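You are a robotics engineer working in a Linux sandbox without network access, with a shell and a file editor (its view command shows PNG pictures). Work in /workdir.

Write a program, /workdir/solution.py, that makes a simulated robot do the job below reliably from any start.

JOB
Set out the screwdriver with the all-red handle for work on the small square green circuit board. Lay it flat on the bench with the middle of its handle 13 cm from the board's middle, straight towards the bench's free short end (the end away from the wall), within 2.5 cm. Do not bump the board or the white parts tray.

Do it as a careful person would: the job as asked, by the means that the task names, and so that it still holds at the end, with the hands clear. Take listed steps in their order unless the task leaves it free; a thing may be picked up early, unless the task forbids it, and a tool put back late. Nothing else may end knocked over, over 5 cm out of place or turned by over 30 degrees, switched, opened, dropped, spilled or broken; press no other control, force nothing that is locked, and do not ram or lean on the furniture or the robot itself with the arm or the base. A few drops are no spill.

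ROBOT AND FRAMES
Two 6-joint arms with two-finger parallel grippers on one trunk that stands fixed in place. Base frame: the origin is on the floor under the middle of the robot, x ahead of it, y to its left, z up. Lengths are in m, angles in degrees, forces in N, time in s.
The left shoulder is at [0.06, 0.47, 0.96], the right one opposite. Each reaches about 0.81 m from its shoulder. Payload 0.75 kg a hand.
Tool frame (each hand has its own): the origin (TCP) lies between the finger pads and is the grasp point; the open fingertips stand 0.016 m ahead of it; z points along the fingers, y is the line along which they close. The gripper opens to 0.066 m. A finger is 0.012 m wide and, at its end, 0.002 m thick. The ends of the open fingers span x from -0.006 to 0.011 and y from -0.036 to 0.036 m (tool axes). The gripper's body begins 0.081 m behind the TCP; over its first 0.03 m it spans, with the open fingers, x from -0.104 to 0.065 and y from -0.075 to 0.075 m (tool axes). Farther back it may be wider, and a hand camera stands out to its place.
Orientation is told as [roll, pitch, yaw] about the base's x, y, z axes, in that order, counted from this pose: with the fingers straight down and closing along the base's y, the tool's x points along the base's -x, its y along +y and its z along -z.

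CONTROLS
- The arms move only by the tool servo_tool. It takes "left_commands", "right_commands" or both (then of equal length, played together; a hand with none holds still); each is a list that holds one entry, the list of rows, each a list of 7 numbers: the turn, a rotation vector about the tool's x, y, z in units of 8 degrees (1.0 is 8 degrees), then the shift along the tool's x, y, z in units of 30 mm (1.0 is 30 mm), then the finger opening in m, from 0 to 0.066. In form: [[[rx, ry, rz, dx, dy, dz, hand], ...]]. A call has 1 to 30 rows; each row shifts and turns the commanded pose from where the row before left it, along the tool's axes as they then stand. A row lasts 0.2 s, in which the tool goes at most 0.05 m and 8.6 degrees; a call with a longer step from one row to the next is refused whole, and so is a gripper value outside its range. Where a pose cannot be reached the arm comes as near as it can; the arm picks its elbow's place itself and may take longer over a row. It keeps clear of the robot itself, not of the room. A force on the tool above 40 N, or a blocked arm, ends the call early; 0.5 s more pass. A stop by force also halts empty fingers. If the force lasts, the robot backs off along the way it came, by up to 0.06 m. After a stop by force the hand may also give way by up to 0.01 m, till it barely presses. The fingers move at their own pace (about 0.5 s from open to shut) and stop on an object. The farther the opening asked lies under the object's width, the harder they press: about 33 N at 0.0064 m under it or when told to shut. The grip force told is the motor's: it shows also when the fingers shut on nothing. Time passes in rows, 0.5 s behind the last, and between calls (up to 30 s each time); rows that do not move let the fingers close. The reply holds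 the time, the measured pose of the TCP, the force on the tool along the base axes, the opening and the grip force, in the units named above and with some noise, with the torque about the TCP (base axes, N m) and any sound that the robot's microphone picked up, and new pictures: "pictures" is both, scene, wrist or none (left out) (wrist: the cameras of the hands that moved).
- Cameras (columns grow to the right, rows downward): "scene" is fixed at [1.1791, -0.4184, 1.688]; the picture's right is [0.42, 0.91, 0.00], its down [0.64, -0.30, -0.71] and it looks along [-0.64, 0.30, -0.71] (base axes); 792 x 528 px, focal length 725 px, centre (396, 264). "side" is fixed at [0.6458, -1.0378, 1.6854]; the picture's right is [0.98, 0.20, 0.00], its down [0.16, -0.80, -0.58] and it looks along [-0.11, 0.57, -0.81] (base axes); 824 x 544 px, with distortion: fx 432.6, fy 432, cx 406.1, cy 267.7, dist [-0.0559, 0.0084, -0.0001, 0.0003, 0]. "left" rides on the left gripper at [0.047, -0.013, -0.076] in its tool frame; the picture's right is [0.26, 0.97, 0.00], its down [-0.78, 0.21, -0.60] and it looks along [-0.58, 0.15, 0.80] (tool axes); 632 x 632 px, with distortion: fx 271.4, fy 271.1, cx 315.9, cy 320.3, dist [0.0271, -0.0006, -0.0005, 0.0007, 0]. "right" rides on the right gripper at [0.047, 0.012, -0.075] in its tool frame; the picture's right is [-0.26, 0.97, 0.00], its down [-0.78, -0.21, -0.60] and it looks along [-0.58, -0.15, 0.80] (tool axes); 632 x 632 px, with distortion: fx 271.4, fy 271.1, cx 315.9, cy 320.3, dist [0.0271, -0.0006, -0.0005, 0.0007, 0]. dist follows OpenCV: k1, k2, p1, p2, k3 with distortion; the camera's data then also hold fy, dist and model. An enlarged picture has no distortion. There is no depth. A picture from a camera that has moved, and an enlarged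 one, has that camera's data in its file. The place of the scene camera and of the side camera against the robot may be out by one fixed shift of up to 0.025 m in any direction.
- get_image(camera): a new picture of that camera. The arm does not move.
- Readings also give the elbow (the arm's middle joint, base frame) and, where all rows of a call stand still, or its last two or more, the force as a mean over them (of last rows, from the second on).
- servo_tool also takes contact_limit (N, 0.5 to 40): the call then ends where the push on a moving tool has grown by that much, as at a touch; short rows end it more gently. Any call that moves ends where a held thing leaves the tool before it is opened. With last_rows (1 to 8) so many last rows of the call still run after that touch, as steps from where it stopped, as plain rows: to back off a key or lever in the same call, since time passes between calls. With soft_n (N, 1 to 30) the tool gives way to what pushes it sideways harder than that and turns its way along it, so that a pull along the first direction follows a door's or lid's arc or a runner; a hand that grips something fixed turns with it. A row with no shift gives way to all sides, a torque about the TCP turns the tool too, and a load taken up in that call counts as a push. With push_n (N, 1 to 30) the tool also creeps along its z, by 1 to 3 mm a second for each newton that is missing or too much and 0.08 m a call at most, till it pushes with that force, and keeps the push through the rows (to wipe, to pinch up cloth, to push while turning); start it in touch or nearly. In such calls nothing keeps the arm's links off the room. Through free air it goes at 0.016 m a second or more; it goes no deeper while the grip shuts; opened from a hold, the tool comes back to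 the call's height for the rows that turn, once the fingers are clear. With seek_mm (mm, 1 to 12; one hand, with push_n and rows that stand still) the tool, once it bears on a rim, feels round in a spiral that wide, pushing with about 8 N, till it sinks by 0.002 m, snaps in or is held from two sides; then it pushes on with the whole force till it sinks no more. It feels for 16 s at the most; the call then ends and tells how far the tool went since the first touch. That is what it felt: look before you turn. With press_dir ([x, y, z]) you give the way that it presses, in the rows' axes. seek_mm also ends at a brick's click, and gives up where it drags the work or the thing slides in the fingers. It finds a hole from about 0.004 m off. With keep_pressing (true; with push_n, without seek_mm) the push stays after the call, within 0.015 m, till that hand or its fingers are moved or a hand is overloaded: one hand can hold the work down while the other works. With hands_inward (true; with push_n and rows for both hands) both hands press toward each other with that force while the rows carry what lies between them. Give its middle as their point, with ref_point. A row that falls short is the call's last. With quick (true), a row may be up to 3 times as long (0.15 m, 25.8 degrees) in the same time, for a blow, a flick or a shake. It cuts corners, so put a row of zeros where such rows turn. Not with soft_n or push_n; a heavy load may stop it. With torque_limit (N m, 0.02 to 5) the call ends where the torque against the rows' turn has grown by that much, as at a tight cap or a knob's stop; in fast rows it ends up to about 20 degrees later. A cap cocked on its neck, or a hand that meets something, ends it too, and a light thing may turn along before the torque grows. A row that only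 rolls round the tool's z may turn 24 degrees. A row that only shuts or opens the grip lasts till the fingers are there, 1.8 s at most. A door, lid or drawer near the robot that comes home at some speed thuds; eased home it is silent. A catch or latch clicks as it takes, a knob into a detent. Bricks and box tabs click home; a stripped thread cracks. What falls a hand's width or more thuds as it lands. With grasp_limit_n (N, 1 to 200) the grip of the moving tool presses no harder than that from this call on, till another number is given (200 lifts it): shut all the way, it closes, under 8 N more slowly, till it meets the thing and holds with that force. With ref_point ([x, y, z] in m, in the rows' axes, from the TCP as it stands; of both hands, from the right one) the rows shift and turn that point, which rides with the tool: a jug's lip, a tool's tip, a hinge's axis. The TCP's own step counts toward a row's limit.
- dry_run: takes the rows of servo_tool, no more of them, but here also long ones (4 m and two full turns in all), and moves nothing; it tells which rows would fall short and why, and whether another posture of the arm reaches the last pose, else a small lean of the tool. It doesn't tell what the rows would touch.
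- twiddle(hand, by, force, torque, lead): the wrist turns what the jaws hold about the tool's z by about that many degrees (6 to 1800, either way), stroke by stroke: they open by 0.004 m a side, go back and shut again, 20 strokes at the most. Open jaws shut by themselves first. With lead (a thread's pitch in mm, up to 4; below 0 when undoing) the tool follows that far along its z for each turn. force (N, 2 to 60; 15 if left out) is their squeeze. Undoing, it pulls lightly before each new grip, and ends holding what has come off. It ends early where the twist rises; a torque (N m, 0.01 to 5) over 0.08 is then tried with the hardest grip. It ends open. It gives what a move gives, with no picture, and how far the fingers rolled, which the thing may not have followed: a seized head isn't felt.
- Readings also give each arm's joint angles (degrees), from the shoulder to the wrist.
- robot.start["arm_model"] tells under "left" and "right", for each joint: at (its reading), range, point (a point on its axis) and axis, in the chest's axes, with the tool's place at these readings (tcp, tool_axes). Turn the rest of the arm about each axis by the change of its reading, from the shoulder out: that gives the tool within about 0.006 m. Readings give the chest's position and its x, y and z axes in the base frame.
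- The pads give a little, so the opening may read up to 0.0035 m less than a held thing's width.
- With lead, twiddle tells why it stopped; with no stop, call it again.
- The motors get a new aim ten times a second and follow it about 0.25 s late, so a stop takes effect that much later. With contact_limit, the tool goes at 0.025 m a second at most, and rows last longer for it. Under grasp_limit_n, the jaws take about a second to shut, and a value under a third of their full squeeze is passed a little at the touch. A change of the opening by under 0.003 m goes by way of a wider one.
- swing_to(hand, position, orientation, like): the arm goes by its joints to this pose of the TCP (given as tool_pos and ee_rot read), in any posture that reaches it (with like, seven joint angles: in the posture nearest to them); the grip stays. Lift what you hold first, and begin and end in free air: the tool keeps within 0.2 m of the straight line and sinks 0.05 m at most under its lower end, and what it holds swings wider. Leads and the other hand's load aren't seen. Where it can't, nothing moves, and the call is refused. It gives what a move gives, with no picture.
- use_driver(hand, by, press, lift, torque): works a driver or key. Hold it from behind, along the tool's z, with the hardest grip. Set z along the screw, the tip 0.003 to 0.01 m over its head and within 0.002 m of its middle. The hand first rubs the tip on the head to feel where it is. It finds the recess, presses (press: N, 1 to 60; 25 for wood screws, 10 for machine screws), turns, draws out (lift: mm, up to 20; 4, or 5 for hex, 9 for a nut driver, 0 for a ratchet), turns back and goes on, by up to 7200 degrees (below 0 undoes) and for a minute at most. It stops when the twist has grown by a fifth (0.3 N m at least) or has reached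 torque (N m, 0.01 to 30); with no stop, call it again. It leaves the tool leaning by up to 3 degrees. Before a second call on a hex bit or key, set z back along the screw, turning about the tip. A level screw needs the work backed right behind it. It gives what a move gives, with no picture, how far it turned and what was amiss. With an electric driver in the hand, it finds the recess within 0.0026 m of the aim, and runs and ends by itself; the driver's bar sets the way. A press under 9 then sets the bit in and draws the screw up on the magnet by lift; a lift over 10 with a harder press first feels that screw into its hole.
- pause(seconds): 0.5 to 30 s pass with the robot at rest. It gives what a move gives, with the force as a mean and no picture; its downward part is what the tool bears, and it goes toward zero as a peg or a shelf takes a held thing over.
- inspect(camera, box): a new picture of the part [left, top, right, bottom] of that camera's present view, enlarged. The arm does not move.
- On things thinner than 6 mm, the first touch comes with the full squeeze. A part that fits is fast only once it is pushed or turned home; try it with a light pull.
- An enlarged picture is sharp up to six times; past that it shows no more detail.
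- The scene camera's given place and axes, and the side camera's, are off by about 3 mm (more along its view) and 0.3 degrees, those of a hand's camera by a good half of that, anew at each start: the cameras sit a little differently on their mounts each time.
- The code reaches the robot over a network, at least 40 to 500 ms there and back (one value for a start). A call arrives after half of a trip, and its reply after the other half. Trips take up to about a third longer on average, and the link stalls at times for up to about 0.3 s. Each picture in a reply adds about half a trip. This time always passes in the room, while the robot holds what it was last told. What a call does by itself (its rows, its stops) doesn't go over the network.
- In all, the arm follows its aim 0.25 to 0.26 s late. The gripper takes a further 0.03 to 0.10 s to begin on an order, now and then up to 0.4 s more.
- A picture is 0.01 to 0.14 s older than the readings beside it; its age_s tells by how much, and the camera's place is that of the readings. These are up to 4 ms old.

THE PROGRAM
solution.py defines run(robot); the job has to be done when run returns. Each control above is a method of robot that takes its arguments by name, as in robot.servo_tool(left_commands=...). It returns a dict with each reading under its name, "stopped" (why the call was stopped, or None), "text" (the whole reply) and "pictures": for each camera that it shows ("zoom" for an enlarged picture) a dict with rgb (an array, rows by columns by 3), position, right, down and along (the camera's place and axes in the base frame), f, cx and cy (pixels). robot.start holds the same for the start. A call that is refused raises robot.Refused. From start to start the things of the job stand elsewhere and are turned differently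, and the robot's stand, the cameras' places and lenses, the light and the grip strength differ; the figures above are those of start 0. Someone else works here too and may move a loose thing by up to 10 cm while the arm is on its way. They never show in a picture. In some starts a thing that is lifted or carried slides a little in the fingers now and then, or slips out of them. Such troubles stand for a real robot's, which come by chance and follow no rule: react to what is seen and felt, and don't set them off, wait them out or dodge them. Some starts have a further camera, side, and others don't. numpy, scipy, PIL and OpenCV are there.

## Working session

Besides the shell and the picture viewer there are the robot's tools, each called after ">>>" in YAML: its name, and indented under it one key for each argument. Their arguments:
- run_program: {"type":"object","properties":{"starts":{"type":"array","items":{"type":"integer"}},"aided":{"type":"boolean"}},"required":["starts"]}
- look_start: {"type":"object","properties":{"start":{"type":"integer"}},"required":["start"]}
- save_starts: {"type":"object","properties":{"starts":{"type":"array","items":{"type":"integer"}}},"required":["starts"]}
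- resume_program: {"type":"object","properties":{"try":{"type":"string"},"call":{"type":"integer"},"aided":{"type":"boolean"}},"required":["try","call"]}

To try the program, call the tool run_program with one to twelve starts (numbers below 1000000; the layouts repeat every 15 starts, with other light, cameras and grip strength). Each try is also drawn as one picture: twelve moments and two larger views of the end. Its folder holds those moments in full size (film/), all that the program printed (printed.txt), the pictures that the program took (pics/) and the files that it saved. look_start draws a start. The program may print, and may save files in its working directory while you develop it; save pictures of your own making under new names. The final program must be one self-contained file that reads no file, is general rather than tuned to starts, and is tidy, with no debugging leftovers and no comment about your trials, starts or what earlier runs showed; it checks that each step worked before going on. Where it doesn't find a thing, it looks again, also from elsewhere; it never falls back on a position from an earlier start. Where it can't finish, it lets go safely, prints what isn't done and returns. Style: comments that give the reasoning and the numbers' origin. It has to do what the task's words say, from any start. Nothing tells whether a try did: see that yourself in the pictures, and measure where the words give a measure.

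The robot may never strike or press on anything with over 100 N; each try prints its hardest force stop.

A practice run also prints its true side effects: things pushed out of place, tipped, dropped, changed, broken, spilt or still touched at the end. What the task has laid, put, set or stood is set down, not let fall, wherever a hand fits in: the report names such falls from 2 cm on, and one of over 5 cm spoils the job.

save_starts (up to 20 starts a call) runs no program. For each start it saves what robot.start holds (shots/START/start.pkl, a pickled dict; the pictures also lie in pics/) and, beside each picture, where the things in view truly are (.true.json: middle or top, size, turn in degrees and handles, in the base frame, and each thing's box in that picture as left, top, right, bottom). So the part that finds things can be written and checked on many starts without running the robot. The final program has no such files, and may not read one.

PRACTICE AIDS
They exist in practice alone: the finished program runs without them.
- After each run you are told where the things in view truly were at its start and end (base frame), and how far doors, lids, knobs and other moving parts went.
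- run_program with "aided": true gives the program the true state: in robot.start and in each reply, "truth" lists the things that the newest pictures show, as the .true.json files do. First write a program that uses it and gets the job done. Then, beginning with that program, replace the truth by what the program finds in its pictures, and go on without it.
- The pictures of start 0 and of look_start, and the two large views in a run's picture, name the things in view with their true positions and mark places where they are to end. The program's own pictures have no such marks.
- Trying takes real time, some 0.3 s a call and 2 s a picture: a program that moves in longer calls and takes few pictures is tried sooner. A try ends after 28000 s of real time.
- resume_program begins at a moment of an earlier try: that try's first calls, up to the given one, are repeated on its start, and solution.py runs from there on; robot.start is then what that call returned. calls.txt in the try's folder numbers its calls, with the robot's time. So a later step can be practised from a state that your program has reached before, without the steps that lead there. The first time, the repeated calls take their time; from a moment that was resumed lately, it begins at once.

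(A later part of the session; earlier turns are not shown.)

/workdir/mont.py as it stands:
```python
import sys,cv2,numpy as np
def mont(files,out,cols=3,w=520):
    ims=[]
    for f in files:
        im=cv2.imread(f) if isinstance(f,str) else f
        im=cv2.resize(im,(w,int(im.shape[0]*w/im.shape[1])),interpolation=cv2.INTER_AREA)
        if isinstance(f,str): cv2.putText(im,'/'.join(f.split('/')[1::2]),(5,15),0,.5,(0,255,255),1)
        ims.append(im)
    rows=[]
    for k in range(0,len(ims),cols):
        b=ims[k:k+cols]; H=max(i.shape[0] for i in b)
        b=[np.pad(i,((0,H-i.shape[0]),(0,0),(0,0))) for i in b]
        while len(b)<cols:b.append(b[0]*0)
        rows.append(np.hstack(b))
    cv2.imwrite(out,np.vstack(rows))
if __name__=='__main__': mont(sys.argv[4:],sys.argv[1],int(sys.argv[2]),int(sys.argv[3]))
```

>>> run_program:
  starts: [1,2,3,5,7,8,9,10,13,14,16,17]
  aided: true

```text
start 1: the program ran to its end; ended at 1 s after 4 calls; force stops 0; side effects: none; picture: runs/003_start1/film.png
truly, at the start (base frame, m): red screwdriver middle [0.643, -0.146, 0.792], turned -180.0 degrees; bare bench edge top [0.425, -0.43, 0.78], turned 90.0 degrees; power board middle [0.385, -0.178, 0.784], turned 90.0 degrees; white parts tray middle [0.715, -0.082, 0.797], turned -81.0 degrees; orange left-turning propeller middle [0.626, -0.25, 0.783], turned -171.0 degrees; orange right-turning propeller middle [0.611, -0.392, 0.783], turned -134.0 degrees; capacitor middle [0.621, -0.501, 0.79], turned -170.0 degrees; green left-turning propeller middle [0.715, -0.342, 0.783], turned 152.0 degrees; spare battery connector middle [0.663, -0.503, 0.784], turned 131.0 degrees
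truly, at the end (base frame, m): red screwdriver middle [0.643, -0.146, 0.792], turned -180.0 degrees; bare bench edge top [0.425, -0.43, 0.78], turned 90.0 degrees; power board middle [0.385, -0.178, 0.784], turned 90.0 degrees; white parts tray middle [0.715, -0.082, 0.797], turned -81.0 degrees; orange left-turning propeller middle [0.626, -0.25, 0.783], turned -171.0 degrees; orange right-turning propeller middle [0.611, -0.392, 0.783], turned -134.0 degrees; capacitor middle [0.621, -0.501, 0.79], turned -170.0 degrees; green left-turning propeller middle [0.715, -0.342, 0.783], turned 152.0 degrees; spare battery connector middle [0.663, -0.503, 0.784], turned 131.0 degrees

start 2: the program ran to its end; ended at 1 s after 4 calls; force stops 0; side effects: none; picture: runs/003_start2/film.png
truly, at the start (base frame, m): red screwdriver middle [0.638, 0.11, 0.792], turned -180.0 degrees; bare bench edge top [0.475, -0.28, 0.78], turned 90.0 degrees; power board middle [0.466, -0.226, 0.784], turned 90.0 degrees; white parts tray middle [0.78, 0.019, 0.797], turned 6.0 degrees; orange right-turning propeller middle [0.661, -0.242, 0.783], turned -134.0 degrees; orange left-turning propeller middle [0.676, -0.1, 0.783], turned -171.0 degrees
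truly, at the end (base frame, m): red screwdriver middle [0.638, 0.11, 0.792], turned -180.0 degrees; bare bench edge top [0.475, -0.28, 0.78], turned 90.0 degrees; power board middle [0.466, -0.226, 0.784], turned 90.0 degrees; white parts tray middle [0.78, 0.019, 0.797], turned 6.0 degrees; orange right-turning propeller middle [0.661, -0.242, 0.783], turned -134.0 degrees; orange left-turning propeller middle [0.676, -0.1, 0.783], turned -171.0 degrees

start 3: the program ran to its end; ended at 2 s after 4 calls; force stops 0; side effects: none; picture: runs/003_start3/film.png
truly, at the start (base frame, m): red screwdriver middle [0.585, 0.114, 0.792], turned -180.0 degrees; bare bench edge top [0.425, -0.28, 0.78], turned 90.0 degrees; power board middle [0.375, -0.145, 0.784], turned 90.0 degrees; white parts tray middle [0.707, 0.017, 0.797], turned 70.0 degrees; orange left-turning propeller middle [0.626, -0.1, 0.783], turned -171.0 degrees; orange right-turning propeller middle [0.611, -0.242, 0.783], turned -134.0 degrees; capacitor middle [0.621, -0.351, 0.79], turned -170.0 degrees
truly, at the end (base frame, m): red screwdriver middle [0.585, 0.114, 0.792], turned -180.0 degrees; bare bench edge top [0.425, -0.28, 0.78], turned 90.0 degrees; power board middle [0.375, -0.145, 0.784], turned 90.0 degrees; white parts tray middle [0.707, 0.017, 0.797], turned 70.0 degrees; orange left-turning propeller middle [0.626, -0.1, 0.783], turned -171.0 degrees; orange right-turning propeller middle [0.611, -0.242, 0.783], turned -134.0 degrees; capacitor middle [0.621, -0.351, 0.79], turned -170.0 degrees

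start 5: the program ran to its end; ended at 1 s after 4 calls; force stops 0; side effects: none; picture: runs/003_start5/film.png
truly, at the start (base frame, m): red screwdriver middle [0.55, -0.032, 0.792], turned -180.0 degrees; bare bench edge top [0.425, -0.38, 0.78], turned 90.0 degrees; power board middle [0.41, -0.323, 0.784], turned 90.0 degrees; white parts tray middle [0.708, -0.041, 0.797], turned -57.0 degrees; orange right-turning propeller middle [0.611, -0.342, 0.783], turned -134.0 degrees; orange left-turning propeller middle [0.626, -0.2, 0.783], turned -171.0 degrees; capacitor middle [0.621, -0.451, 0.79], turned -170.0 degrees; spare battery connector middle [0.663, -0.453, 0.784], turned 131.0 degrees; green left-turning propeller middle [0.715, -0.292, 0.783], turned 152.0 degrees; purple battery plug middle [0.689, -0.451, 0.784], turned 96.0 degrees; purple standoff middle [0.705, -0.454, 0.783], turned 90.0 degrees
truly, at the end (base frame, m): red screwdriver middle [0.55, -0.032, 0.792], turned -180.0 degrees; bare bench edge top [0.425, -0.38, 0.78], turned 90.0 degrees; power board middle [0.41, -0.323, 0.784], turned 90.0 degrees; white parts tray middle [0.708, -0.041, 0.797], turned -57.0 degrees; orange right-turning propeller middle [0.611, -0.342, 0.783], turned -134.0 degrees; orange left-turning propeller middle [0.626, -0.2, 0.783], turned -171.0 degrees; capacitor middle [0.621, -0.451, 0.79], turned -170.0 degrees; spare battery connector middle [0.663, -0.453, 0.784], turned 131.0 degrees; green left-turning propeller middle [0.715, -0.292, 0.783], turned 152.0 degrees; purple battery plug middle [0.689, -0.451, 0.784], turned 96.0 degrees; purple standoff middle [0.705, -0.454, 0.783], turned 90.0 degrees

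start 7: the program ran to its end; ended at 1 s after 4 calls; force stops 0; side effects: none; picture: runs/003_start7/film.png
truly, at the start (base frame, m): red screwdriver middle [0.602, 0.075, 0.792], turned -180.0 degrees; bare bench edge top [0.475, -0.38, 0.78], turned 90.0 degrees; power board middle [0.442, -0.227, 0.784], turned 90.0 degrees; white parts tray middle [0.769, -0.016, 0.797], turned -8.0 degrees
truly, at the end (base frame, m): red screwdriver middle [0.602, 0.075, 0.792], turned -180.0 degrees; bare bench edge top [0.475, -0.38, 0.78], turned 90.0 degrees; power board middle [0.442, -0.227, 0.784], turned 90.0 degrees; white parts tray middle [0.769, -0.016, 0.797], turned -8.0 degrees

start 8: the program ran to its end; ended at 2 s after 4 calls; force stops 0; side effects: none; picture: runs/003_start8/film.png
truly, at the start (base frame, m): red screwdriver middle [0.61, 0.074, 0.792], turned -180.0 degrees; bare bench edge top [0.475, -0.33, 0.78], turned 90.0 degrees; power board middle [0.489, -0.124, 0.784], turned 90.0 degrees; white parts tray middle [0.786, -0.001, 0.797], turned 180.0 degrees; orange left-turning propeller middle [0.676, -0.15, 0.783], turned -171.0 degrees; orange right-turning propeller middle [0.661, -0.292, 0.783], turned -134.0 degrees
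truly, at the end (base frame, m): red screwdriver middle [0.61, 0.074, 0.792], turned -180.0 degrees; bare bench edge top [0.475, -0.33, 0.78], turned 90.0 degrees; power board middle [0.489, -0.124, 0.784], turned 90.0 degrees; white parts tray middle [0.786, -0.001, 0.797], turned 180.0 degrees; orange left-turning propeller middle [0.676, -0.15, 0.783], turned -171.0 degrees; orange right-turning propeller middle [0.661, -0.292, 0.783], turned -134.0 degrees

start 9: the program ran to its end; ended at 1 s after 4 calls; force stops 0; side effects: none; picture: runs/003_start9/film.png
truly, at the start (base frame, m): red screwdriver middle [0.581, -0.039, 0.792], turned -180.0 degrees; bare bench edge top [0.425, -0.38, 0.78], turned 90.0 degrees; power board middle [0.431, -0.098, 0.784], turned 90.0 degrees; white parts tray middle [0.694, 0.038, 0.797], turned 174.0 degrees; orange left-turning propeller middle [0.626, -0.2, 0.783], turned -171.0 degrees; orange right-turning propeller middle [0.611, -0.342, 0.783], turned -134.0 degrees
truly, at the end (base frame, m): red screwdriver middle [0.581, -0.039, 0.792], turned -180.0 degrees; bare bench edge top [0.425, -0.38, 0.78], turned 90.0 degrees; power board middle [0.431, -0.098, 0.784], turned 90.0 degrees; white parts tray middle [0.694, 0.038, 0.797], turned 174.0 degrees; orange left-turning propeller middle [0.626, -0.2, 0.783], turned -171.0 degrees; orange right-turning propeller middle [0.611, -0.342, 0.783], turned -134.0 degrees

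start 10: the program ran to its end; ended at 0 s after 4 calls; force stops 0; side effects: none; picture: runs/003_start10/film.png
truly, at the start (base frame, m): red screwdriver middle [0.639, 0.111, 0.792], turned -180.0 degrees; bare bench edge top [0.425, -0.23, 0.78], turned 90.0 degrees; power board middle [0.398, -0.176, 0.784], turned 90.0 degrees; white parts tray middle [0.776, 0.074, 0.797], turned 92.0 degrees; orange right-turning propeller middle [0.611, -0.192, 0.783], turned -134.0 degrees; orange left-turning propeller middle [0.626, -0.05, 0.783], turned -171.0 degrees; capacitor middle [0.621, -0.301, 0.79], turned -170.0 degrees; spare battery connector middle [0.663, -0.303, 0.784], turned 131.0 degrees; green left-turning propeller middle [0.715, -0.142, 0.783], turned 152.0 degrees
truly, at the end (base frame, m): red screwdriver middle [0.639, 0.111, 0.792], turned -180.0 degrees; bare bench edge top [0.425, -0.23, 0.78], turned 90.0 degrees; power board middle [0.398, -0.176, 0.784], turned 90.0 degrees; white parts tray middle [0.776, 0.074, 0.797], turned 92.0 degrees; orange right-turning propeller middle [0.611, -0.192, 0.783], turned -134.0 degrees; orange left-turning propeller middle [0.626, -0.05, 0.783], turned -171.0 degrees; capacitor middle [0.621, -0.301, 0.79], turned -170.0 degrees; spare battery connector middle [0.663, -0.303, 0.784], turned 131.0 degrees; green left-turning propeller middle [0.715, -0.142, 0.783], turned 152.0 degrees

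start 13: the program ran to its end; ended at 1 s after 4 calls; force stops 0; side effects: none; picture: runs/003_start13/film.png
truly, at the start (base frame, m): red screwdriver middle [0.583, 0.055, 0.792], turned -180.0 degrees; bare bench edge top [0.475, -0.38, 0.78], turned 90.0 degrees; power board middle [0.5, -0.157, 0.784], turned 90.0 degrees; white parts tray middle [0.732, -0.041, 0.797], turned 83.0 degrees; orange left-turning propeller middle [0.676, -0.2, 0.783], turned -171.0 degrees
truly, at the end (base frame, m): red screwdriver middle [0.583, 0.055, 0.792], turned -180.0 degrees; bare bench edge top [0.475, -0.38, 0.78], turned 90.0 degrees; power board middle [0.5, -0.157, 0.784], turned 90.0 degrees; white parts tray middle [0.732, -0.041, 0.797], turned 83.0 degrees; orange left-turning propeller middle [0.676, -0.2, 0.783], turned -171.0 degrees

start 14: the program ran to its end; ended at 1 s after 4 calls; force stops 0; side effects: none; picture: runs/003_start14/film.png
truly, at the start (base frame, m): red screwdriver middle [0.536, 0.018, 0.792], turned -180.0 degrees; bare bench edge top [0.425, -0.33, 0.78], turned 90.0 degrees; power board middle [0.391, -0.18, 0.784], turned 90.0 degrees; white parts tray middle [0.7, 0.002, 0.797], turned -74.0 degrees
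truly, at the end (base frame, m): red screwdriver middle [0.536, 0.018, 0.792], turned -180.0 degrees; bare bench edge top [0.425, -0.33, 0.78], turned 90.0 degrees; power board middle [0.391, -0.18, 0.784], turned 90.0 degrees; white parts tray middle [0.7, 0.002, 0.797], turned -74.0 degrees

start 16: the program ran to its end; ended at 1 s after 4 calls; force stops 0; side effects: none; picture: runs/003_start16/film.png
truly, at the start (base frame, m): red screwdriver middle [0.643, -0.146, 0.792], turned -180.0 degrees; bare bench edge top [0.425, -0.43, 0.78], turned 90.0 degrees; power board middle [0.385, -0.178, 0.784], turned 90.0 degrees; white parts tray middle [0.715, -0.082, 0.797], turned -81.0 degrees; orange left-turning propeller middle [0.626, -0.25, 0.783], turned -171.0 degrees; orange right-turning propeller middle [0.611, -0.392, 0.783], turned -134.0 degrees; capacitor middle [0.621, -0.501, 0.79], turned -170.0 degrees; green left-turning propeller middle [0.715, -0.342, 0.783], turned 152.0 degrees
truly, at the end (base frame, m): red screwdriver middle [0.643, -0.146, 0.792], turned -180.0 degrees; bare bench edge top [0.425, -0.43, 0.78], turned 90.0 degrees; power board middle [0.385, -0.178, 0.784], turned 90.0 degrees; white parts tray middle [0.715, -0.082, 0.797], turned -81.0 degrees; orange left-turning propeller middle [0.626, -0.25, 0.783], turned -171.0 degrees; orange right-turning propeller middle [0.611, -0.392, 0.783], turned -134.0 degrees; capacitor middle [0.621, -0.501, 0.79], turned -170.0 degrees; green left-turning propeller middle [0.715, -0.342, 0.783], turned 152.0 degrees

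start 17: the program ran to its end; ended at 1 s after 4 calls; force stops 0; side effects: none; picture: runs/003_start17/film.png
truly, at the start (base frame, m): red screwdriver middle [0.638, 0.11, 0.792], turned -180.0 degrees; bare bench edge top [0.475, -0.28, 0.78], turned 90.0 degrees; power board middle [0.466, -0.226, 0.784], turned 90.0 degrees; white parts tray middle [0.78, 0.019, 0.797], turned 6.0 degrees; orange right-turning propeller middle [0.661, -0.242, 0.783], turned -134.0 degrees; orange left-turning propeller middle [0.676, -0.1, 0.783], turned -171.0 degrees; capacitor middle [0.671, -0.351, 0.79], turned -170.0 degrees; spare battery connector middle [0.713, -0.353, 0.784], turned 131.0 degrees
truly, at the end (base frame, m): red screwdriver middle [0.638, 0.11, 0.792], turned -180.0 degrees; bare bench edge top [0.475, -0.28, 0.78], turned 90.0 degrees; power board middle [0.466, -0.226, 0.784], turned 90.0 degrees; white parts tray middle [0.78, 0.019, 0.797], turned 6.0 degrees; orange right-turning propeller middle [0.661, -0.242, 0.783], turned -134.0 degrees; orange left-turning propeller middle [0.676, -0.1, 0.783], turned -171.0 degrees; capacitor middle [0.671, -0.351, 0.79], turned -170.0 degrees; spare battery connector middle [0.713, -0.353, 0.784], turned 131.0 degrees
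```

>>> save_starts:
  starts: [20,21,22,23,24,25,26,27,28,29,30,31,32,33,34,35,36,37,38,39]

```text
shots/20: start.pkl, pics/000_scene.true.json, pics/000_right.true.json, pics/000_left.true.json, pics/000_side.true.json
shots/21: start.pkl, pics/000_scene.true.json, pics/000_right.true.json, pics/000_left.true.json, pics/000_side.true.json
shots/22: start.pkl, pics/000_scene.true.json, pics/000_right.true.json, pics/000_left.true.json, pics/000_side.true.json
shots/23: start.pkl, pics/000_scene.true.json, pics/000_right.true.json, pics/000_left.true.json, pics/000_side.true.json
shots/24: start.pkl, pics/000_scene.true.json, pics/000_right.true.json, pics/000_left.true.json, pics/000_side.true.json
shots/25: start.pkl, pics/000_scene.true.json, pics/000_right.true.json, pics/000_left.true.json, pics/000_side.true.json
shots/26: start.pkl, pics/000_scene.true.json, pics/000_right.true.json, pics/000_left.true.json, pics/000_side.true.json
shots/27: start.pkl, pics/000_scene.true.json, pics/000_right.true.json, pics/000_left.true.json, pics/000_side.true.json
shots/28: start.pkl, pics/000_scene.true.json, pics/000_right.true.json, pics/000_left.true.json, pics/000_side.true.json
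shots/29: start.pkl, pics/000_scene.true.json, pics/000_right.true.json, pics/000_left.true.json, pics/000_side.true.json
shots/30: start.pkl, pics/000_scene.true.json, pics/000_right.true.json, pics/000_left.true.json, pics/000_side.true.json
shots/31: start.pkl, pics/000_scene.true.json, pics/000_right.true.json, pics/000_left.true.json, pics/000_side.true.json
shots/32: start.pkl, pics/000_scene.true.json, pics/000_right.true.json, pics/000_left.true.json, pics/000_side.true.json
shots/33: start.pkl, pics/000_scene.true.json, pics/000_right.true.json, pics/000_left.true.json, pics/000_side.true.json
shots/34: start.pkl, pics/000_scene.true.json, pics/000_right.true.json, pics/000_left.true.json, pics/000_side.true.json
shots/35: start.pkl, pics/000_scene.true.json, pics/000_right.true.json, pics/000_left.true.json, pics/000_side.true.json
shots/36: start.pkl, pics/000_scene.true.json, pics/000_right.true.json, pics/000_left.true.json, pics/000_side.true.json
shots/37: start.pkl, pics/000_scene.true.json, pics/000_right.true.json, pics/000_left.true.json, pics/000_side.true.json
shots/38: start.pkl, pics/000_scene.true.json, pics/000_right.true.json, pics/000_left.true.json, pics/000_side.true.json
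shots/39: start.pkl, pics/000_scene.true.json, pics/000_right.true.json, pics/000_left.true.json, pics/000_side.true.json
```

>>> save_starts:
  starts: [40,41,42,43,44,45,46,47,48,49,50,51,52,53,54,55,56,57,58,59]

```text
shots/40: start.pkl, pics/000_scene.true.json, pics/000_right.true.json, pics/000_left.true.json, pics/000_side.true.json
shots/41: start.pkl, pics/000_scene.true.json, pics/000_right.true.json, pics/000_left.true.json, pics/000_side.true.json
shots/42: start.pkl, pics/000_scene.true.json, pics/000_right.true.json, pics/000_left.true.json, pics/000_side.true.json
shots/43: start.pkl, pics/000_scene.true.json, pics/000_right.true.json, pics/000_left.true.json, pics/000_side.true.json
shots/44: start.pkl, pics/000_scene.true.json, pics/000_right.true.json, pics/000_left.true.json, pics/000_side.true.json
shots/45: start.pkl, pics/000_scene.true.json, pics/000_right.true.json, pics/000_left.true.json, pics/000_side.true.json
shots/46: start.pkl, pics/000_scene.true.json, pics/000_right.true.json, pics/000_left.true.json, pics/000_side.true.json
shots/47: start.pkl, pics/000_scene.true.json, pics/000_right.true.json, pics/000_left.true.json, pics/000_side.true.json
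shots/48: start.pkl, pics/000_scene.true.json, pics/000_right.true.json, pics/000_left.true.json, pics/000_side.true.json
shots/49: start.pkl, pics/000_scene.true.json, pics/000_right.true.json, pics/000_left.true.json, pics/000_side.true.json
shots/50: start.pkl, pics/000_scene.true.json, pics/000_right.true.json, pics/000_left.true.json, pics/000_side.true.json
shots/51: start.pkl, pics/000_scene.true.json, pics/000_right.true.json, pics/000_left.true.json, pics/000_side.true.json
shots/52: start.pkl, pics/000_scene.true.json, pics/000_right.true.json, pics/000_left.true.json, pics/000_side.true.json
shots/53: start.pkl, pics/000_scene.true.json, pics/000_right.true.json, pics/000_left.true.json, pics/000_side.true.json
shots/54: start.pkl, pics/000_scene.true.json, pics/000_right.true.json, pics/000_left.true.json, pics/000_side.true.json
shots/55: start.pkl, pics/000_scene.true.json, pics/000_right.true.json, pics/000_left.true.json, pics/000_side.true.json
shots/56: start.pkl, pics/000_scene.true.json, pics/000_right.true.json, pics/000_left.true.json, pics/000_side.true.json
shots/57: start.pkl, pics/000_scene.true.json, pics/000_right.true.json, pics/000_left.true.json, pics/000_side.true.json
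shots/58: start.pkl, pics/000_scene.true.json, pics/000_right.true.json, pics/000_left.true.json, pics/000_side.true.json
shots/59: start.pkl, pics/000_scene.true.json, pics/000_right.true.json, pics/000_left.true.json, pics/000_side.true.json
```

```bash
cd /workdir; cat > v1.py <<'E'
import pickle,glob,numpy as np,cv2
from mont import mont
for n,tag in (('red screwdriver','s'),('power board','b')):
    ims=[]
    for f in sorted(glob.glob('runs/003_*/z.pkl')):
        d=pickle.load(open(f,'rb'))
        for cam in ('scene','side'):
            if (cam,n) in d['zoom']:
                im=d['zoom'][cam,n]['rgb'][...,::-1].copy(); cv2.putText(im,f.split('/')[1][4:]+cam,(10,50),0,1.5,(0,255,255),3); ims.append(im)
    mont(ims,f'pics/z{tag}.png',5,300)
E
python3 v1.py
python3 - <<'E'
import pickle,json,numpy as np
for i in range(60):
    s=pickle.load(open(f'/workdir/shots/{i}/start.pkl','rb'))
    th={t['name']:t for t in json.load(open(f'/workdir/shots/{i}/pics/000_scene.true.json'))['things']}
    p=s['pictures']['scene']; o=[]
    for n in ('power board','white parts tray'):
        if n in th and 'box' in th[n]:
            b=th[n]['box'];u=np.array([b[0]+b[2],b[1]+b[3]])/2
            d=p['along']+p['right']*(u[0]-p['cx'])/p['f']+p['down']*(u[1]-p['cy'])/p['f']
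            X=p['position']+d*(th[n]['centre'][2]-p['position'][2])/d[2]; o.append(np.round((X-th[n]['centre'])[:2]*1000))
    l=s['pictures']['left']
    if i%2==0: print(i,p['position'],p['f'],'dist' in p,o,'side' in s['pictures'],l['f'],l['rgb'].shape,np.round(l['position']-s['left_tool_pos'],3))
E
```

```text
0 [ 1.1791 -0.4184  1.688 ] 725.3 False [array([-22.,  13.]), array([-14.,  13.])] True 271.4 (632, 632, 3) [-0.046 -0.013  0.076]
2 [ 0.3041 -1.1098  1.593 ] 437.0 False [array([-10.,   6.]), array([-7.,  8.])] True 271.4 (632, 632, 3) [-0.045 -0.011  0.078]
4 [0.6784 0.2735 1.76  ] 630.7 False [array([15., -1.]), array([17.,  0.])] True 271.4 (632, 632, 3) [-0.046 -0.014  0.077]
6 [0.8357 0.4336 1.6147] 725.3 False [array([11., -5.]), array([17.,  0.])] True 271.4 (632, 632, 3) [-0.046 -0.013  0.077]
8 [0.5832 0.3274 1.7595] 544.4 False [array([-10.,  11.]), array([-7., 11.])] True 271.4 (632, 632, 3) [-0.046 -0.013  0.076]
10 [ 1.3731 -0.088   1.4915] 725.3 False [array([-27.,   5.]), array([-16.,  15.])] True 271.4 (632, 632, 3) [-0.046 -0.013  0.077]
12 [1.1004 0.5063 1.4852] 701.0 False [array([-13.,   6.]), array([-9., 10.])] True 271.4 (632, 632, 3) [-0.046 -0.012  0.077]
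14 [ 0.3972 -1.2065  1.506 ] 473.3 False [array([-18.,  31.]), array([-11.,  36.])] True 271.4 (632, 632, 3) [-0.046 -0.013  0.077]
16 [ 1.5031 -0.3432  1.8529] 725.3 False [array([ 6., 19.]), array([10., 19.])] True 271.4 (632, 632, 3) [-0.046 -0.014  0.076]
18 [ 1.3407 -0.0764  1.4304] 725.3 False [array([-25.,  14.]), array([-16.,  17.])] True 271.4 (632, 632, 3) [-0.046 -0.013  0.076]
20 [1.0329 0.2124 1.5739] 721.1 False [array([-13.,  -6.]), array([-11.,  -3.])] True 271.4 (632, 632, 3) [-0.047 -0.013  0.076]
22 [ 1.4256 -0.4772  1.7551] 725.3 False [array([-9., 26.]), array([-4., 25.])] True 271.4 (632, 632, 3) [-0.044 -0.01   0.077]
24 [ 1.2978 -0.6508  1.4988] 725.3 False [array([-24.,  23.]), array([-16.,  25.])] True 271.4 (632, 632, 3) [-0.046 -0.013  0.076]
26 [ 1.2152 -0.6566  1.5649] 725.3 False [array([4., 2.]), array([9., 3.])] True 271.4 (632, 632, 3) [-0.046 -0.014  0.077]
28 [ 0.4111 -1.1097  1.6861] 430.2 False [array([-2., 32.]), array([ 1., 30.])] True 271.4 (632, 632, 3) [-0.046 -0.013  0.077]
30 [ 1.2716 -0.4573  1.579 ] 725.3 False [array([-24.,   9.]), array([-17.,  10.])] True 271.4 (632, 632, 3) [-0.047 -0.013  0.076]
32 [1.3272 0.3189 1.7904] 725.3 False [array([-13., -23.]), array([ -7., -20.])] True 271.4 (632, 632, 3) [-0.045 -0.011  0.078]
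34 [ 1.3193 -0.0781  1.4556] 725.3 False [array([-13., -11.]), array([-9., -9.])] True 271.4 (632, 632, 3) [-0.047 -0.013  0.076]
36 [0.9495 0.3439 1.6317] 716.0 False [array([ 2., -7.]), array([ 7., -1.])] True 271.4 (632, 632, 3) [-0.046 -0.014  0.077]
38 [-0.0089 -0.758   1.7373] 658.5 False [array([-1., 22.]), array([-0., 19.])] True 271.4 (632, 632, 3) [-0.046 -0.013  0.076]
40 [1.0792 0.5247 1.8448] 725.3 False [array([-20., -10.]), array([-15.,  -9.])] True 271.4 (632, 632, 3) [-0.045 -0.011  0.078]
42 [ 1.1662 -0.1312  1.7225] 725.3 False [array([ 6., -5.]), array([ 7., -4.])] True 271.4 (632, 632, 3) [-0.046 -0.013  0.076]
44 [ 1.2278 -0.0141  1.5599] 725.3 False [array([  3., -12.]), array([ 7., -8.])] True 271.4 (632, 632, 3) [-0.046 -0.014  0.077]
46 [ 1.1993 -0.3589  1.6672] 725.3 False [array([15.,  8.]), array([20., 10.])] True 271.4 (632, 632, 3) [-0.046 -0.014  0.077]
48 [0.4791 0.4106 1.7211] 523.5 False [array([ -2., -23.]), array([  4., -21.])] True 271.4 (632, 632, 3) [-0.047 -0.013  0.076]
50 [ 1.1415 -0.0985  1.6707] 725.3 False [array([  1., -11.]), array([ 3., -9.])] True 271.4 (632, 632, 3) [-0.047 -0.013  0.076]
52 [1.3265 0.0015 1.4537] 725.3 False [array([-7., 10.]), array([ 0., 12.])] True 271.4 (632, 632, 3) [-0.046 -0.013  0.076]
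54 [ 1.2207 -0.6083  1.6164] 725.3 False [array([-5.,  5.]), array([3., 4.])] True 271.4 (632, 632, 3) [-0.047 -0.014  0.077]
56 [1.1303 0.2061 1.519 ] 725.3 False [array([ 8., -3.]), array([14.,  3.])] True 271.4 (632, 632, 3) [-0.046 -0.014  0.076]
58 [ 1.38   -0.1446  1.4885] 725.3 False [array([-8., 17.]), array([-4., 16.])] True 271.4 (632, 632, 3) [-0.046 -0.013  0.076]
```

View /workdir/pics/zs.png

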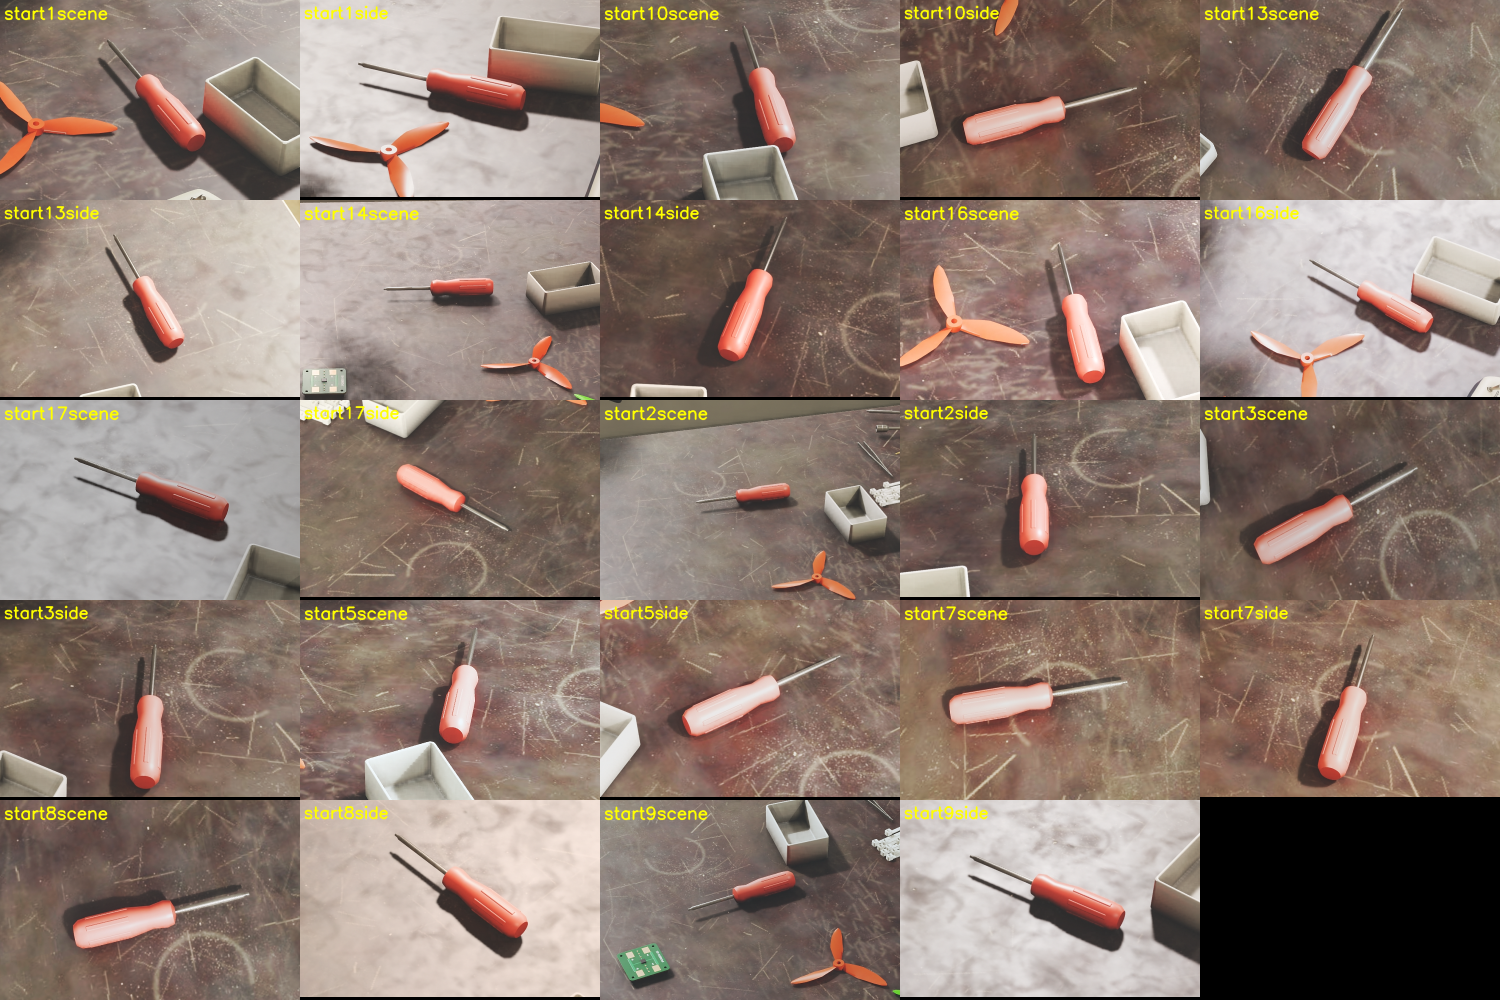

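View /workdir/pics/zb.png

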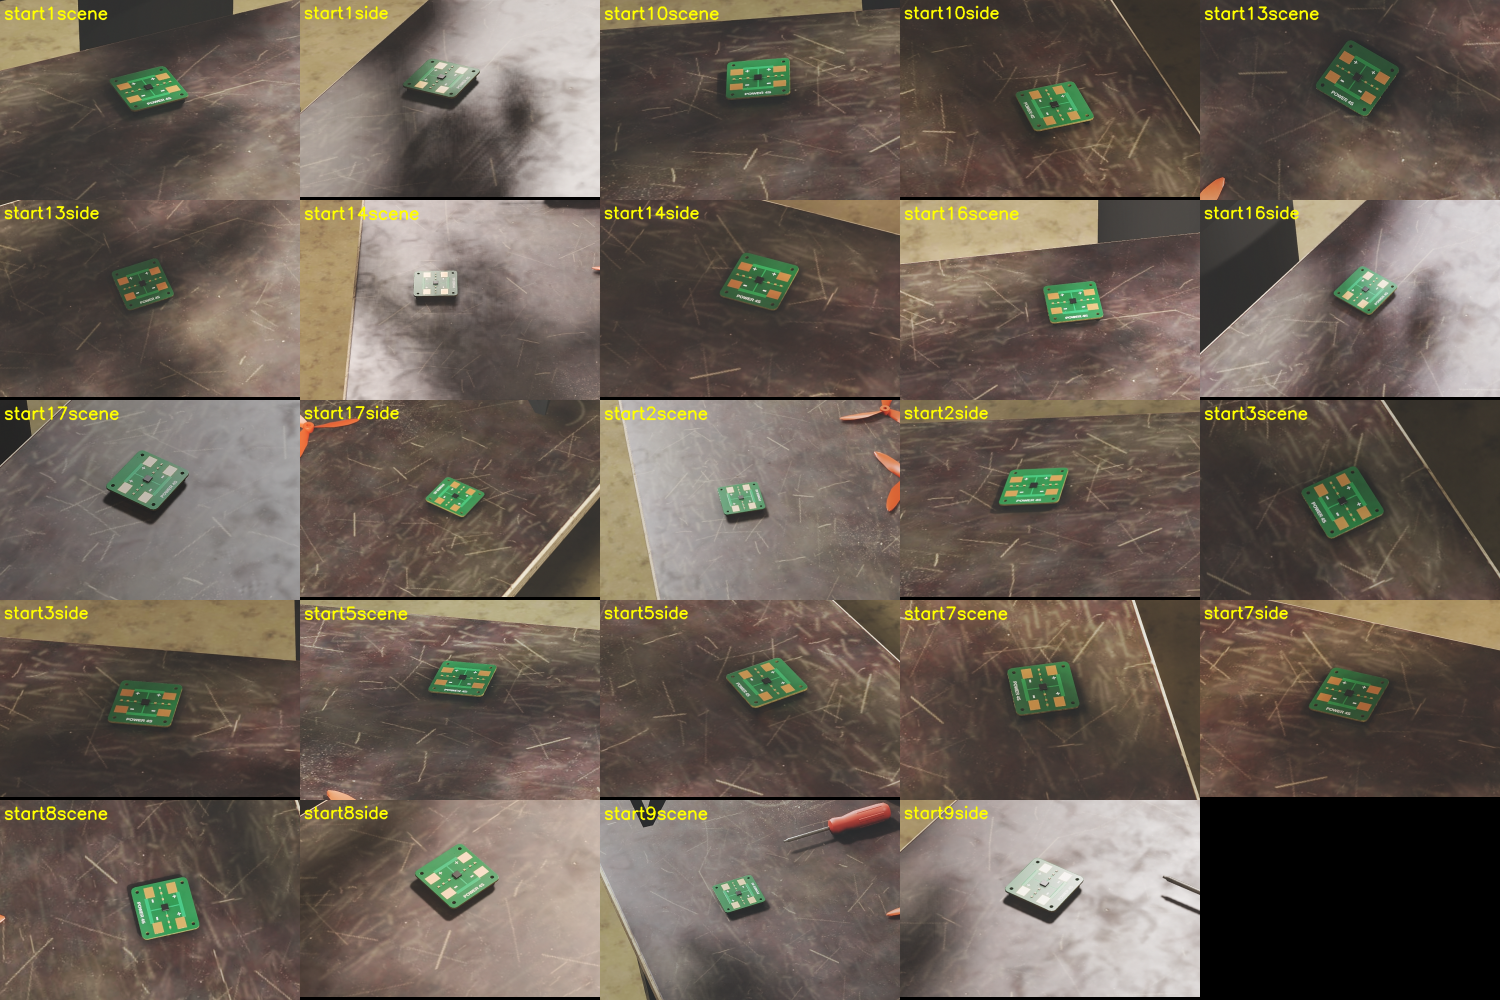

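```bash
cd /workdir; cat > prof.py <<'E'
import pickle,glob,numpy as np,cv2
from mont import mont
def proj(p,X):
    d=np.asarray(X)-p['position']; z=d@p['along']
    return np.stack([p['cx']+p['f']*(d@p['right'])/z,p['cy']+p['f']*(d@p['down'])/z],-1)
ims=[]
for st,cam in ((7,'scene'),(8,'scene'),(17,'scene'),(10,'side'),(9,'side'),(14,'scene')):
    d=pickle.load(open(f'runs/003_start{st}/z.pkl','rb')); p=d['zoom'][cam,'red screwdriver']
    c=np.array(d['truth']['red screwdriver']['centre']); ax=np.array([1.,0,0]); v=np.cross(c-p['position'],ax); v/=np.linalg.norm(v)
    s,r=np.meshgrid(np.arange(-.1,.1,.0002),np.arange(-.04,.04,.0002))
    uv=proj(p,c+s[...,None]*ax+r[...,None]*v).astype(np.float32)
    im=cv2.remap(p['rgb'],uv[...,0],uv[...,1],cv2.INTER_LINEAR)
    a=cv2.cvtColor(im,cv2.COLOR_RGB2LAB)[...,1].astype(int)-128
    m=(a>20).astype(np.uint8); m=cv2.morphologyEx(m,cv2.MORPH_OPEN,np.ones((5,5)))
    n,l,stt,_=cv2.connectedComponentsWithStats(m); k=1+np.argmax(stt[1:,4]); m=l==k
    xs=np.where(m.any(0))[0]; w=[(np.ptp(np.where(m[:,x])[0])+1)*.1 for x in xs]
    print(st,cam,'len',len(xs)*.2,'view',np.round((c-p['position'])/np.linalg.norm(c-p['position']),2),np.round(w[5::15],1))
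    ims.append(im[...,::-1].copy())
mont(ims,'pics/a.png',2,750)
E
python3 prof.py
cat > kin.py <<'E'
import numpy as np
from scipy.spatial.transform import Rotation as Rot
R0=np.diag([-1.,1,-1])
def rmat(rpy): return Rot.from_euler('xyz',rpy,degrees=True).as_matrix()@R0
def fk(m,chest,q):
    R=np.eye(3);t=np.zeros(3)
    for a,p,d in zip(m['axis'],m['point'],np.radians(np.array(q)-m['at'])):
        a=np.array(a)
        if not a.any(): continue
        Q=Rot.from_rotvec(a/np.linalg.norm(a)*d).as_matrix(); t=t+R@(p-Q@p); R=R@Q
    return t+R@m['tcp']+chest, R@np.array(m['tool_axes']).T
E
python3 - <<'E'
import pickle,numpy as np
from kin import *
s=pickle.load(open('shots/0/start.pkl','rb'));L=pickle.load(open('runs/002_start0/log.pkl','rb'))
for tag,r in L[2::3]:
    p,R=fk(s['arm_model']['left'],s['chest position'],r['left_joint angles'])
    print(np.round((p-r['left_tool_pos'])*1000,1),np.round(np.degrees(Rot.from_matrix(R@rmat(r['left_ee_rot']).T).as_rotvec()),2))
E
```

```text
7 scene len 82.2 view [ 0.03 -0.46 -0.89] [2.1 0.7 5.7 7.4 7.7 7.5 9.  6.3 5.8 6.8 5.5 0.9 6.2 6.3 5.6 5.9 5.9 5.1
 5.7 5.4 4.5 5.  1.4 1.3 1.6 3.6 1.9 0.5]
8 scene len 82.2 view [ 0.03 -0.25 -0.97] [ 6.   9.8 10.6 10.6 10.3  9.8  9.5  9.7 10.1 10.6 11.1 11.5 12.  12.2
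 12.2 12.2 12.2 12.2 12.2 12.2 12.2 12.2 12.2 12.2 11.8 11.4 10.   2.8]
17 scene len 82.2 view [-0.27  0.72 -0.64] [4.5 5.4 6.  5.8 5.6 5.4 5.2 5.6 5.6 5.8 6.2 6.5 6.6 6.5 6.8 6.6 6.7 6.6
 6.9 7.  7.  7.1 7.3 7.5 7.9 7.9 7.3 1.5]
10 side len 82.2 view [-0.07 -0.61 -0.79] [2.7 1.8 1.9 2.  2.  1.9 2.  1.8 2.  2.  2.  2.  2.1 2.4 2.5 2.4 3.2 3.2
 2.6 2.5 2.5 2.7 3.2 3.1 2.5 2.9 3.2 3.4]
9 side len 82.60000000000001 view [-0.28  0.66 -0.69] [4.5 6.3 6.6 6.4 6.1 6.  5.8 6.  6.3 6.7 6.8 7.2 7.9 8.  8.  8.1 8.  8.
 8.  8.  8.1 8.1 8.1 7.8 8.8 9.8 8.5 5.6]
14 scene len 81.4 view [ 0.1   0.86 -0.5 ] [4.6 5.5 6.5 7.  6.9 6.5 6.2 6.2 6.6 7.  7.3 7.4 7.6 8.1 8.2 8.4 8.5 9.4
 9.5 9.4 8.7 8.7 8.6 8.6 8.5 8.8 7.8]
[ 0.3  0.2 -0.7] [0.08 0.01 0.  ]
[ 0.1 -0.2  0.1] [-0.07 -0.01 -0.03]
[ 0.5  0.4 -0.4] [ 0.07 -0.03  0.01]
[-0.1 -0.3 -0.9] [-0.    0.07  0.01]
[0.4 0.1 0.4] [ 0.01 -0.07  0.01]
[ 0.5  0.3 -0.4] [ 0.03 -0.05  0.  ]
[ 0.1  0.2 -0.4] [-0.   -0.    0.05]
[-0.4 -0.2 -0.6] [0.06 0.04 0.02]
```

View /workdir/pics/a.png

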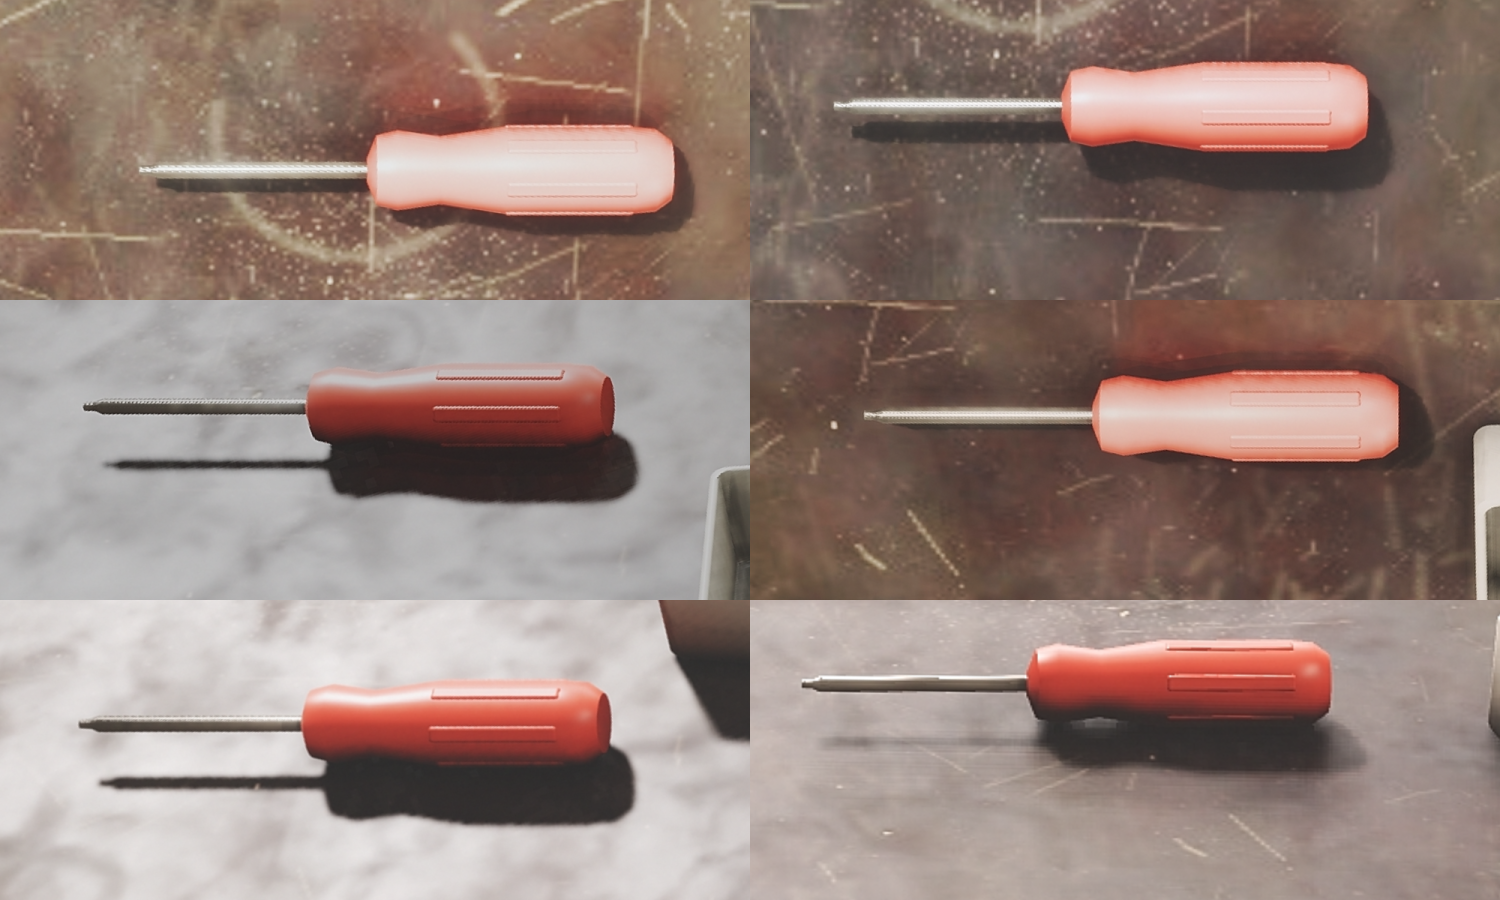

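```bash
cd /workdir; cat > lay.py <<'E'
import json,numpy as np
LAY=[]
for i in range(15):
    th={t['name']:t for t in json.load(open(f'/workdir/shots/{i}/pics/000_scene.true.json'))['things']}
    LAY.append(th)
E
python3 - <<'E'
from lay import *
from kin import *
for i,th in enumerate(LAY):
    c=np.array(th['red screwdriver']['centre'])+[.0295,0,0]; g=np.array(th['power board']['centre'])+[0,.13,.008]
    o=f'{i:2d} '
    for h,sy in (('L',.47),('R',-.47)):
        S=np.array([.06,sy,.96]); o+=h+' '
        for th_,ps in ((30,0),(40,0),(50,0),(40,10),(50,10)):
            R=Rot.from_euler('x',-np.sign(sy)*ps,degrees=True).as_matrix()@rmat([0,-th_,0])
            o+='%.3f '%np.linalg.norm(c-.2*R[:,2]-S)
        o+='goal %.3f | '%np.linalg.norm((g-S)[:2])
    print(o)
E
cat > solution.py <<'E'
import numpy as np, pickle
from scipy.spatial.transform import Rotation as Rot
R0=np.diag([-1.,1,-1])
def rmat(rpy): return Rot.from_euler('xyz',rpy,degrees=True).as_matrix()@R0
def rows(p0,Ra,p1,Rb,w,step=.02,ang=6):
    rv=Rot.from_matrix(Ra.T@Rb).as_rotvec()
    n=int(max(1,np.ceil(np.linalg.norm(p1-p0)/step),np.ceil(np.degrees(np.linalg.norm(rv))/ang)))
    out=[];R=Ra
    for i in range(n):
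        out.append([*(np.degrees(rv)/n/8),*(R.T@(p1-p0)/n/.03),w]); R=R@Rot.from_rotvec(rv/n).as_matrix()
    return [[float(x) for x in o] for o in out]
def run(robot):
    s=robot.start; rng=np.random.default_rng(1); LOG=[]
    for h,sg in (('left',1),('right',-1)):
        p=np.array(s[h+'_tool_pos']);R=rmat(s[h+'_ee_rot']); p0,Rs=p,R
        def go(p1,R1,step=.02):
            nonlocal p,R
            rw=rows(p,R,p1,R1,.05,step)
            rw=rw+[[0,0,0,0,0,0,.05]]*min(2,30-len(rw))
            r=robot.servo_tool(**{h+'_commands':[rw]},pictures='none'); p,R=p1,R1
            LOG.append((h,p,R,{k:v for k,v in r.items() if k not in('pictures','truth')}))
            if r['stopped']: print(h,p,r['stopped'])
        for c,e in (([.6,.12*sg,.92],[0,-40,0]),([.42,0.05*sg,.9],[0,-40,-30*sg]),([.45,.2*sg,.9],[0,-15,0])):
            c=np.array(c); go(c,rmat(e))
            for k in range(16):
                d=rng.normal(size=3); d*=rng.choice([.005,.012,.03])/np.linalg.norm(d)
                t=np.clip(p+d,c-.035,c+.035); go(t,R,.01)
        go(p0,Rs)
    pickle.dump((s['arm_model'],s['chest position'],LOG),open('log.pkl','wb'))
E
```

```text
 0 L 0.600 0.578 0.562 0.561 0.547 goal 0.652 | R 0.714 0.696 0.683 0.676 0.665 goal 0.508 | 
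 1 L 0.801 0.784 0.769 0.763 0.752 goal 0.612 | R 0.606 0.583 0.563 0.568 0.551 goal 0.533 | 
 2 L 0.622 0.599 0.581 0.584 0.568 goal 0.697 | R 0.771 0.752 0.738 0.732 0.720 goal 0.552 | 
 3 L 0.577 0.555 0.538 0.539 0.524 goal 0.578 | R 0.740 0.723 0.710 0.702 0.692 goal 0.553 | 
 4 L 0.573 0.552 0.535 0.534 0.520 goal 0.578 | R 0.717 0.700 0.687 0.679 0.669 goal 0.608 | 
 5 L 0.654 0.636 0.623 0.616 0.605 goal 0.750 | R 0.607 0.587 0.572 0.568 0.556 goal 0.446 | 
 6 L 0.528 0.506 0.488 0.490 0.474 goal 0.661 | R 0.754 0.739 0.727 0.716 0.708 goal 0.524 | 
 7 L 0.615 0.594 0.577 0.576 0.562 goal 0.684 | R 0.721 0.702 0.688 0.682 0.671 goal 0.534 | 
 8 L 0.622 0.600 0.583 0.583 0.568 goal 0.632 | R 0.725 0.707 0.692 0.687 0.675 goal 0.641 | 
 9 L 0.680 0.661 0.647 0.641 0.630 goal 0.574 | R 0.623 0.603 0.588 0.585 0.571 goal 0.624 | 
10 L 0.622 0.600 0.581 0.584 0.568 goal 0.617 | R 0.772 0.754 0.739 0.733 0.722 goal 0.542 | 
11 L 0.660 0.642 0.628 0.622 0.611 goal 0.558 | R 0.605 0.586 0.570 0.566 0.554 goal 0.617 | 
12 L 0.603 0.579 0.560 0.565 0.548 goal 0.533 | R 0.812 0.794 0.780 0.773 0.762 goal 0.656 | 
13 L 0.614 0.593 0.577 0.575 0.562 goal 0.664 | R 0.693 0.675 0.661 0.655 0.643 goal 0.624 | 
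14 L 0.607 0.589 0.574 0.569 0.557 goal 0.616 | R 0.635 0.617 0.603 0.596 0.585 goal 0.535 | 
```

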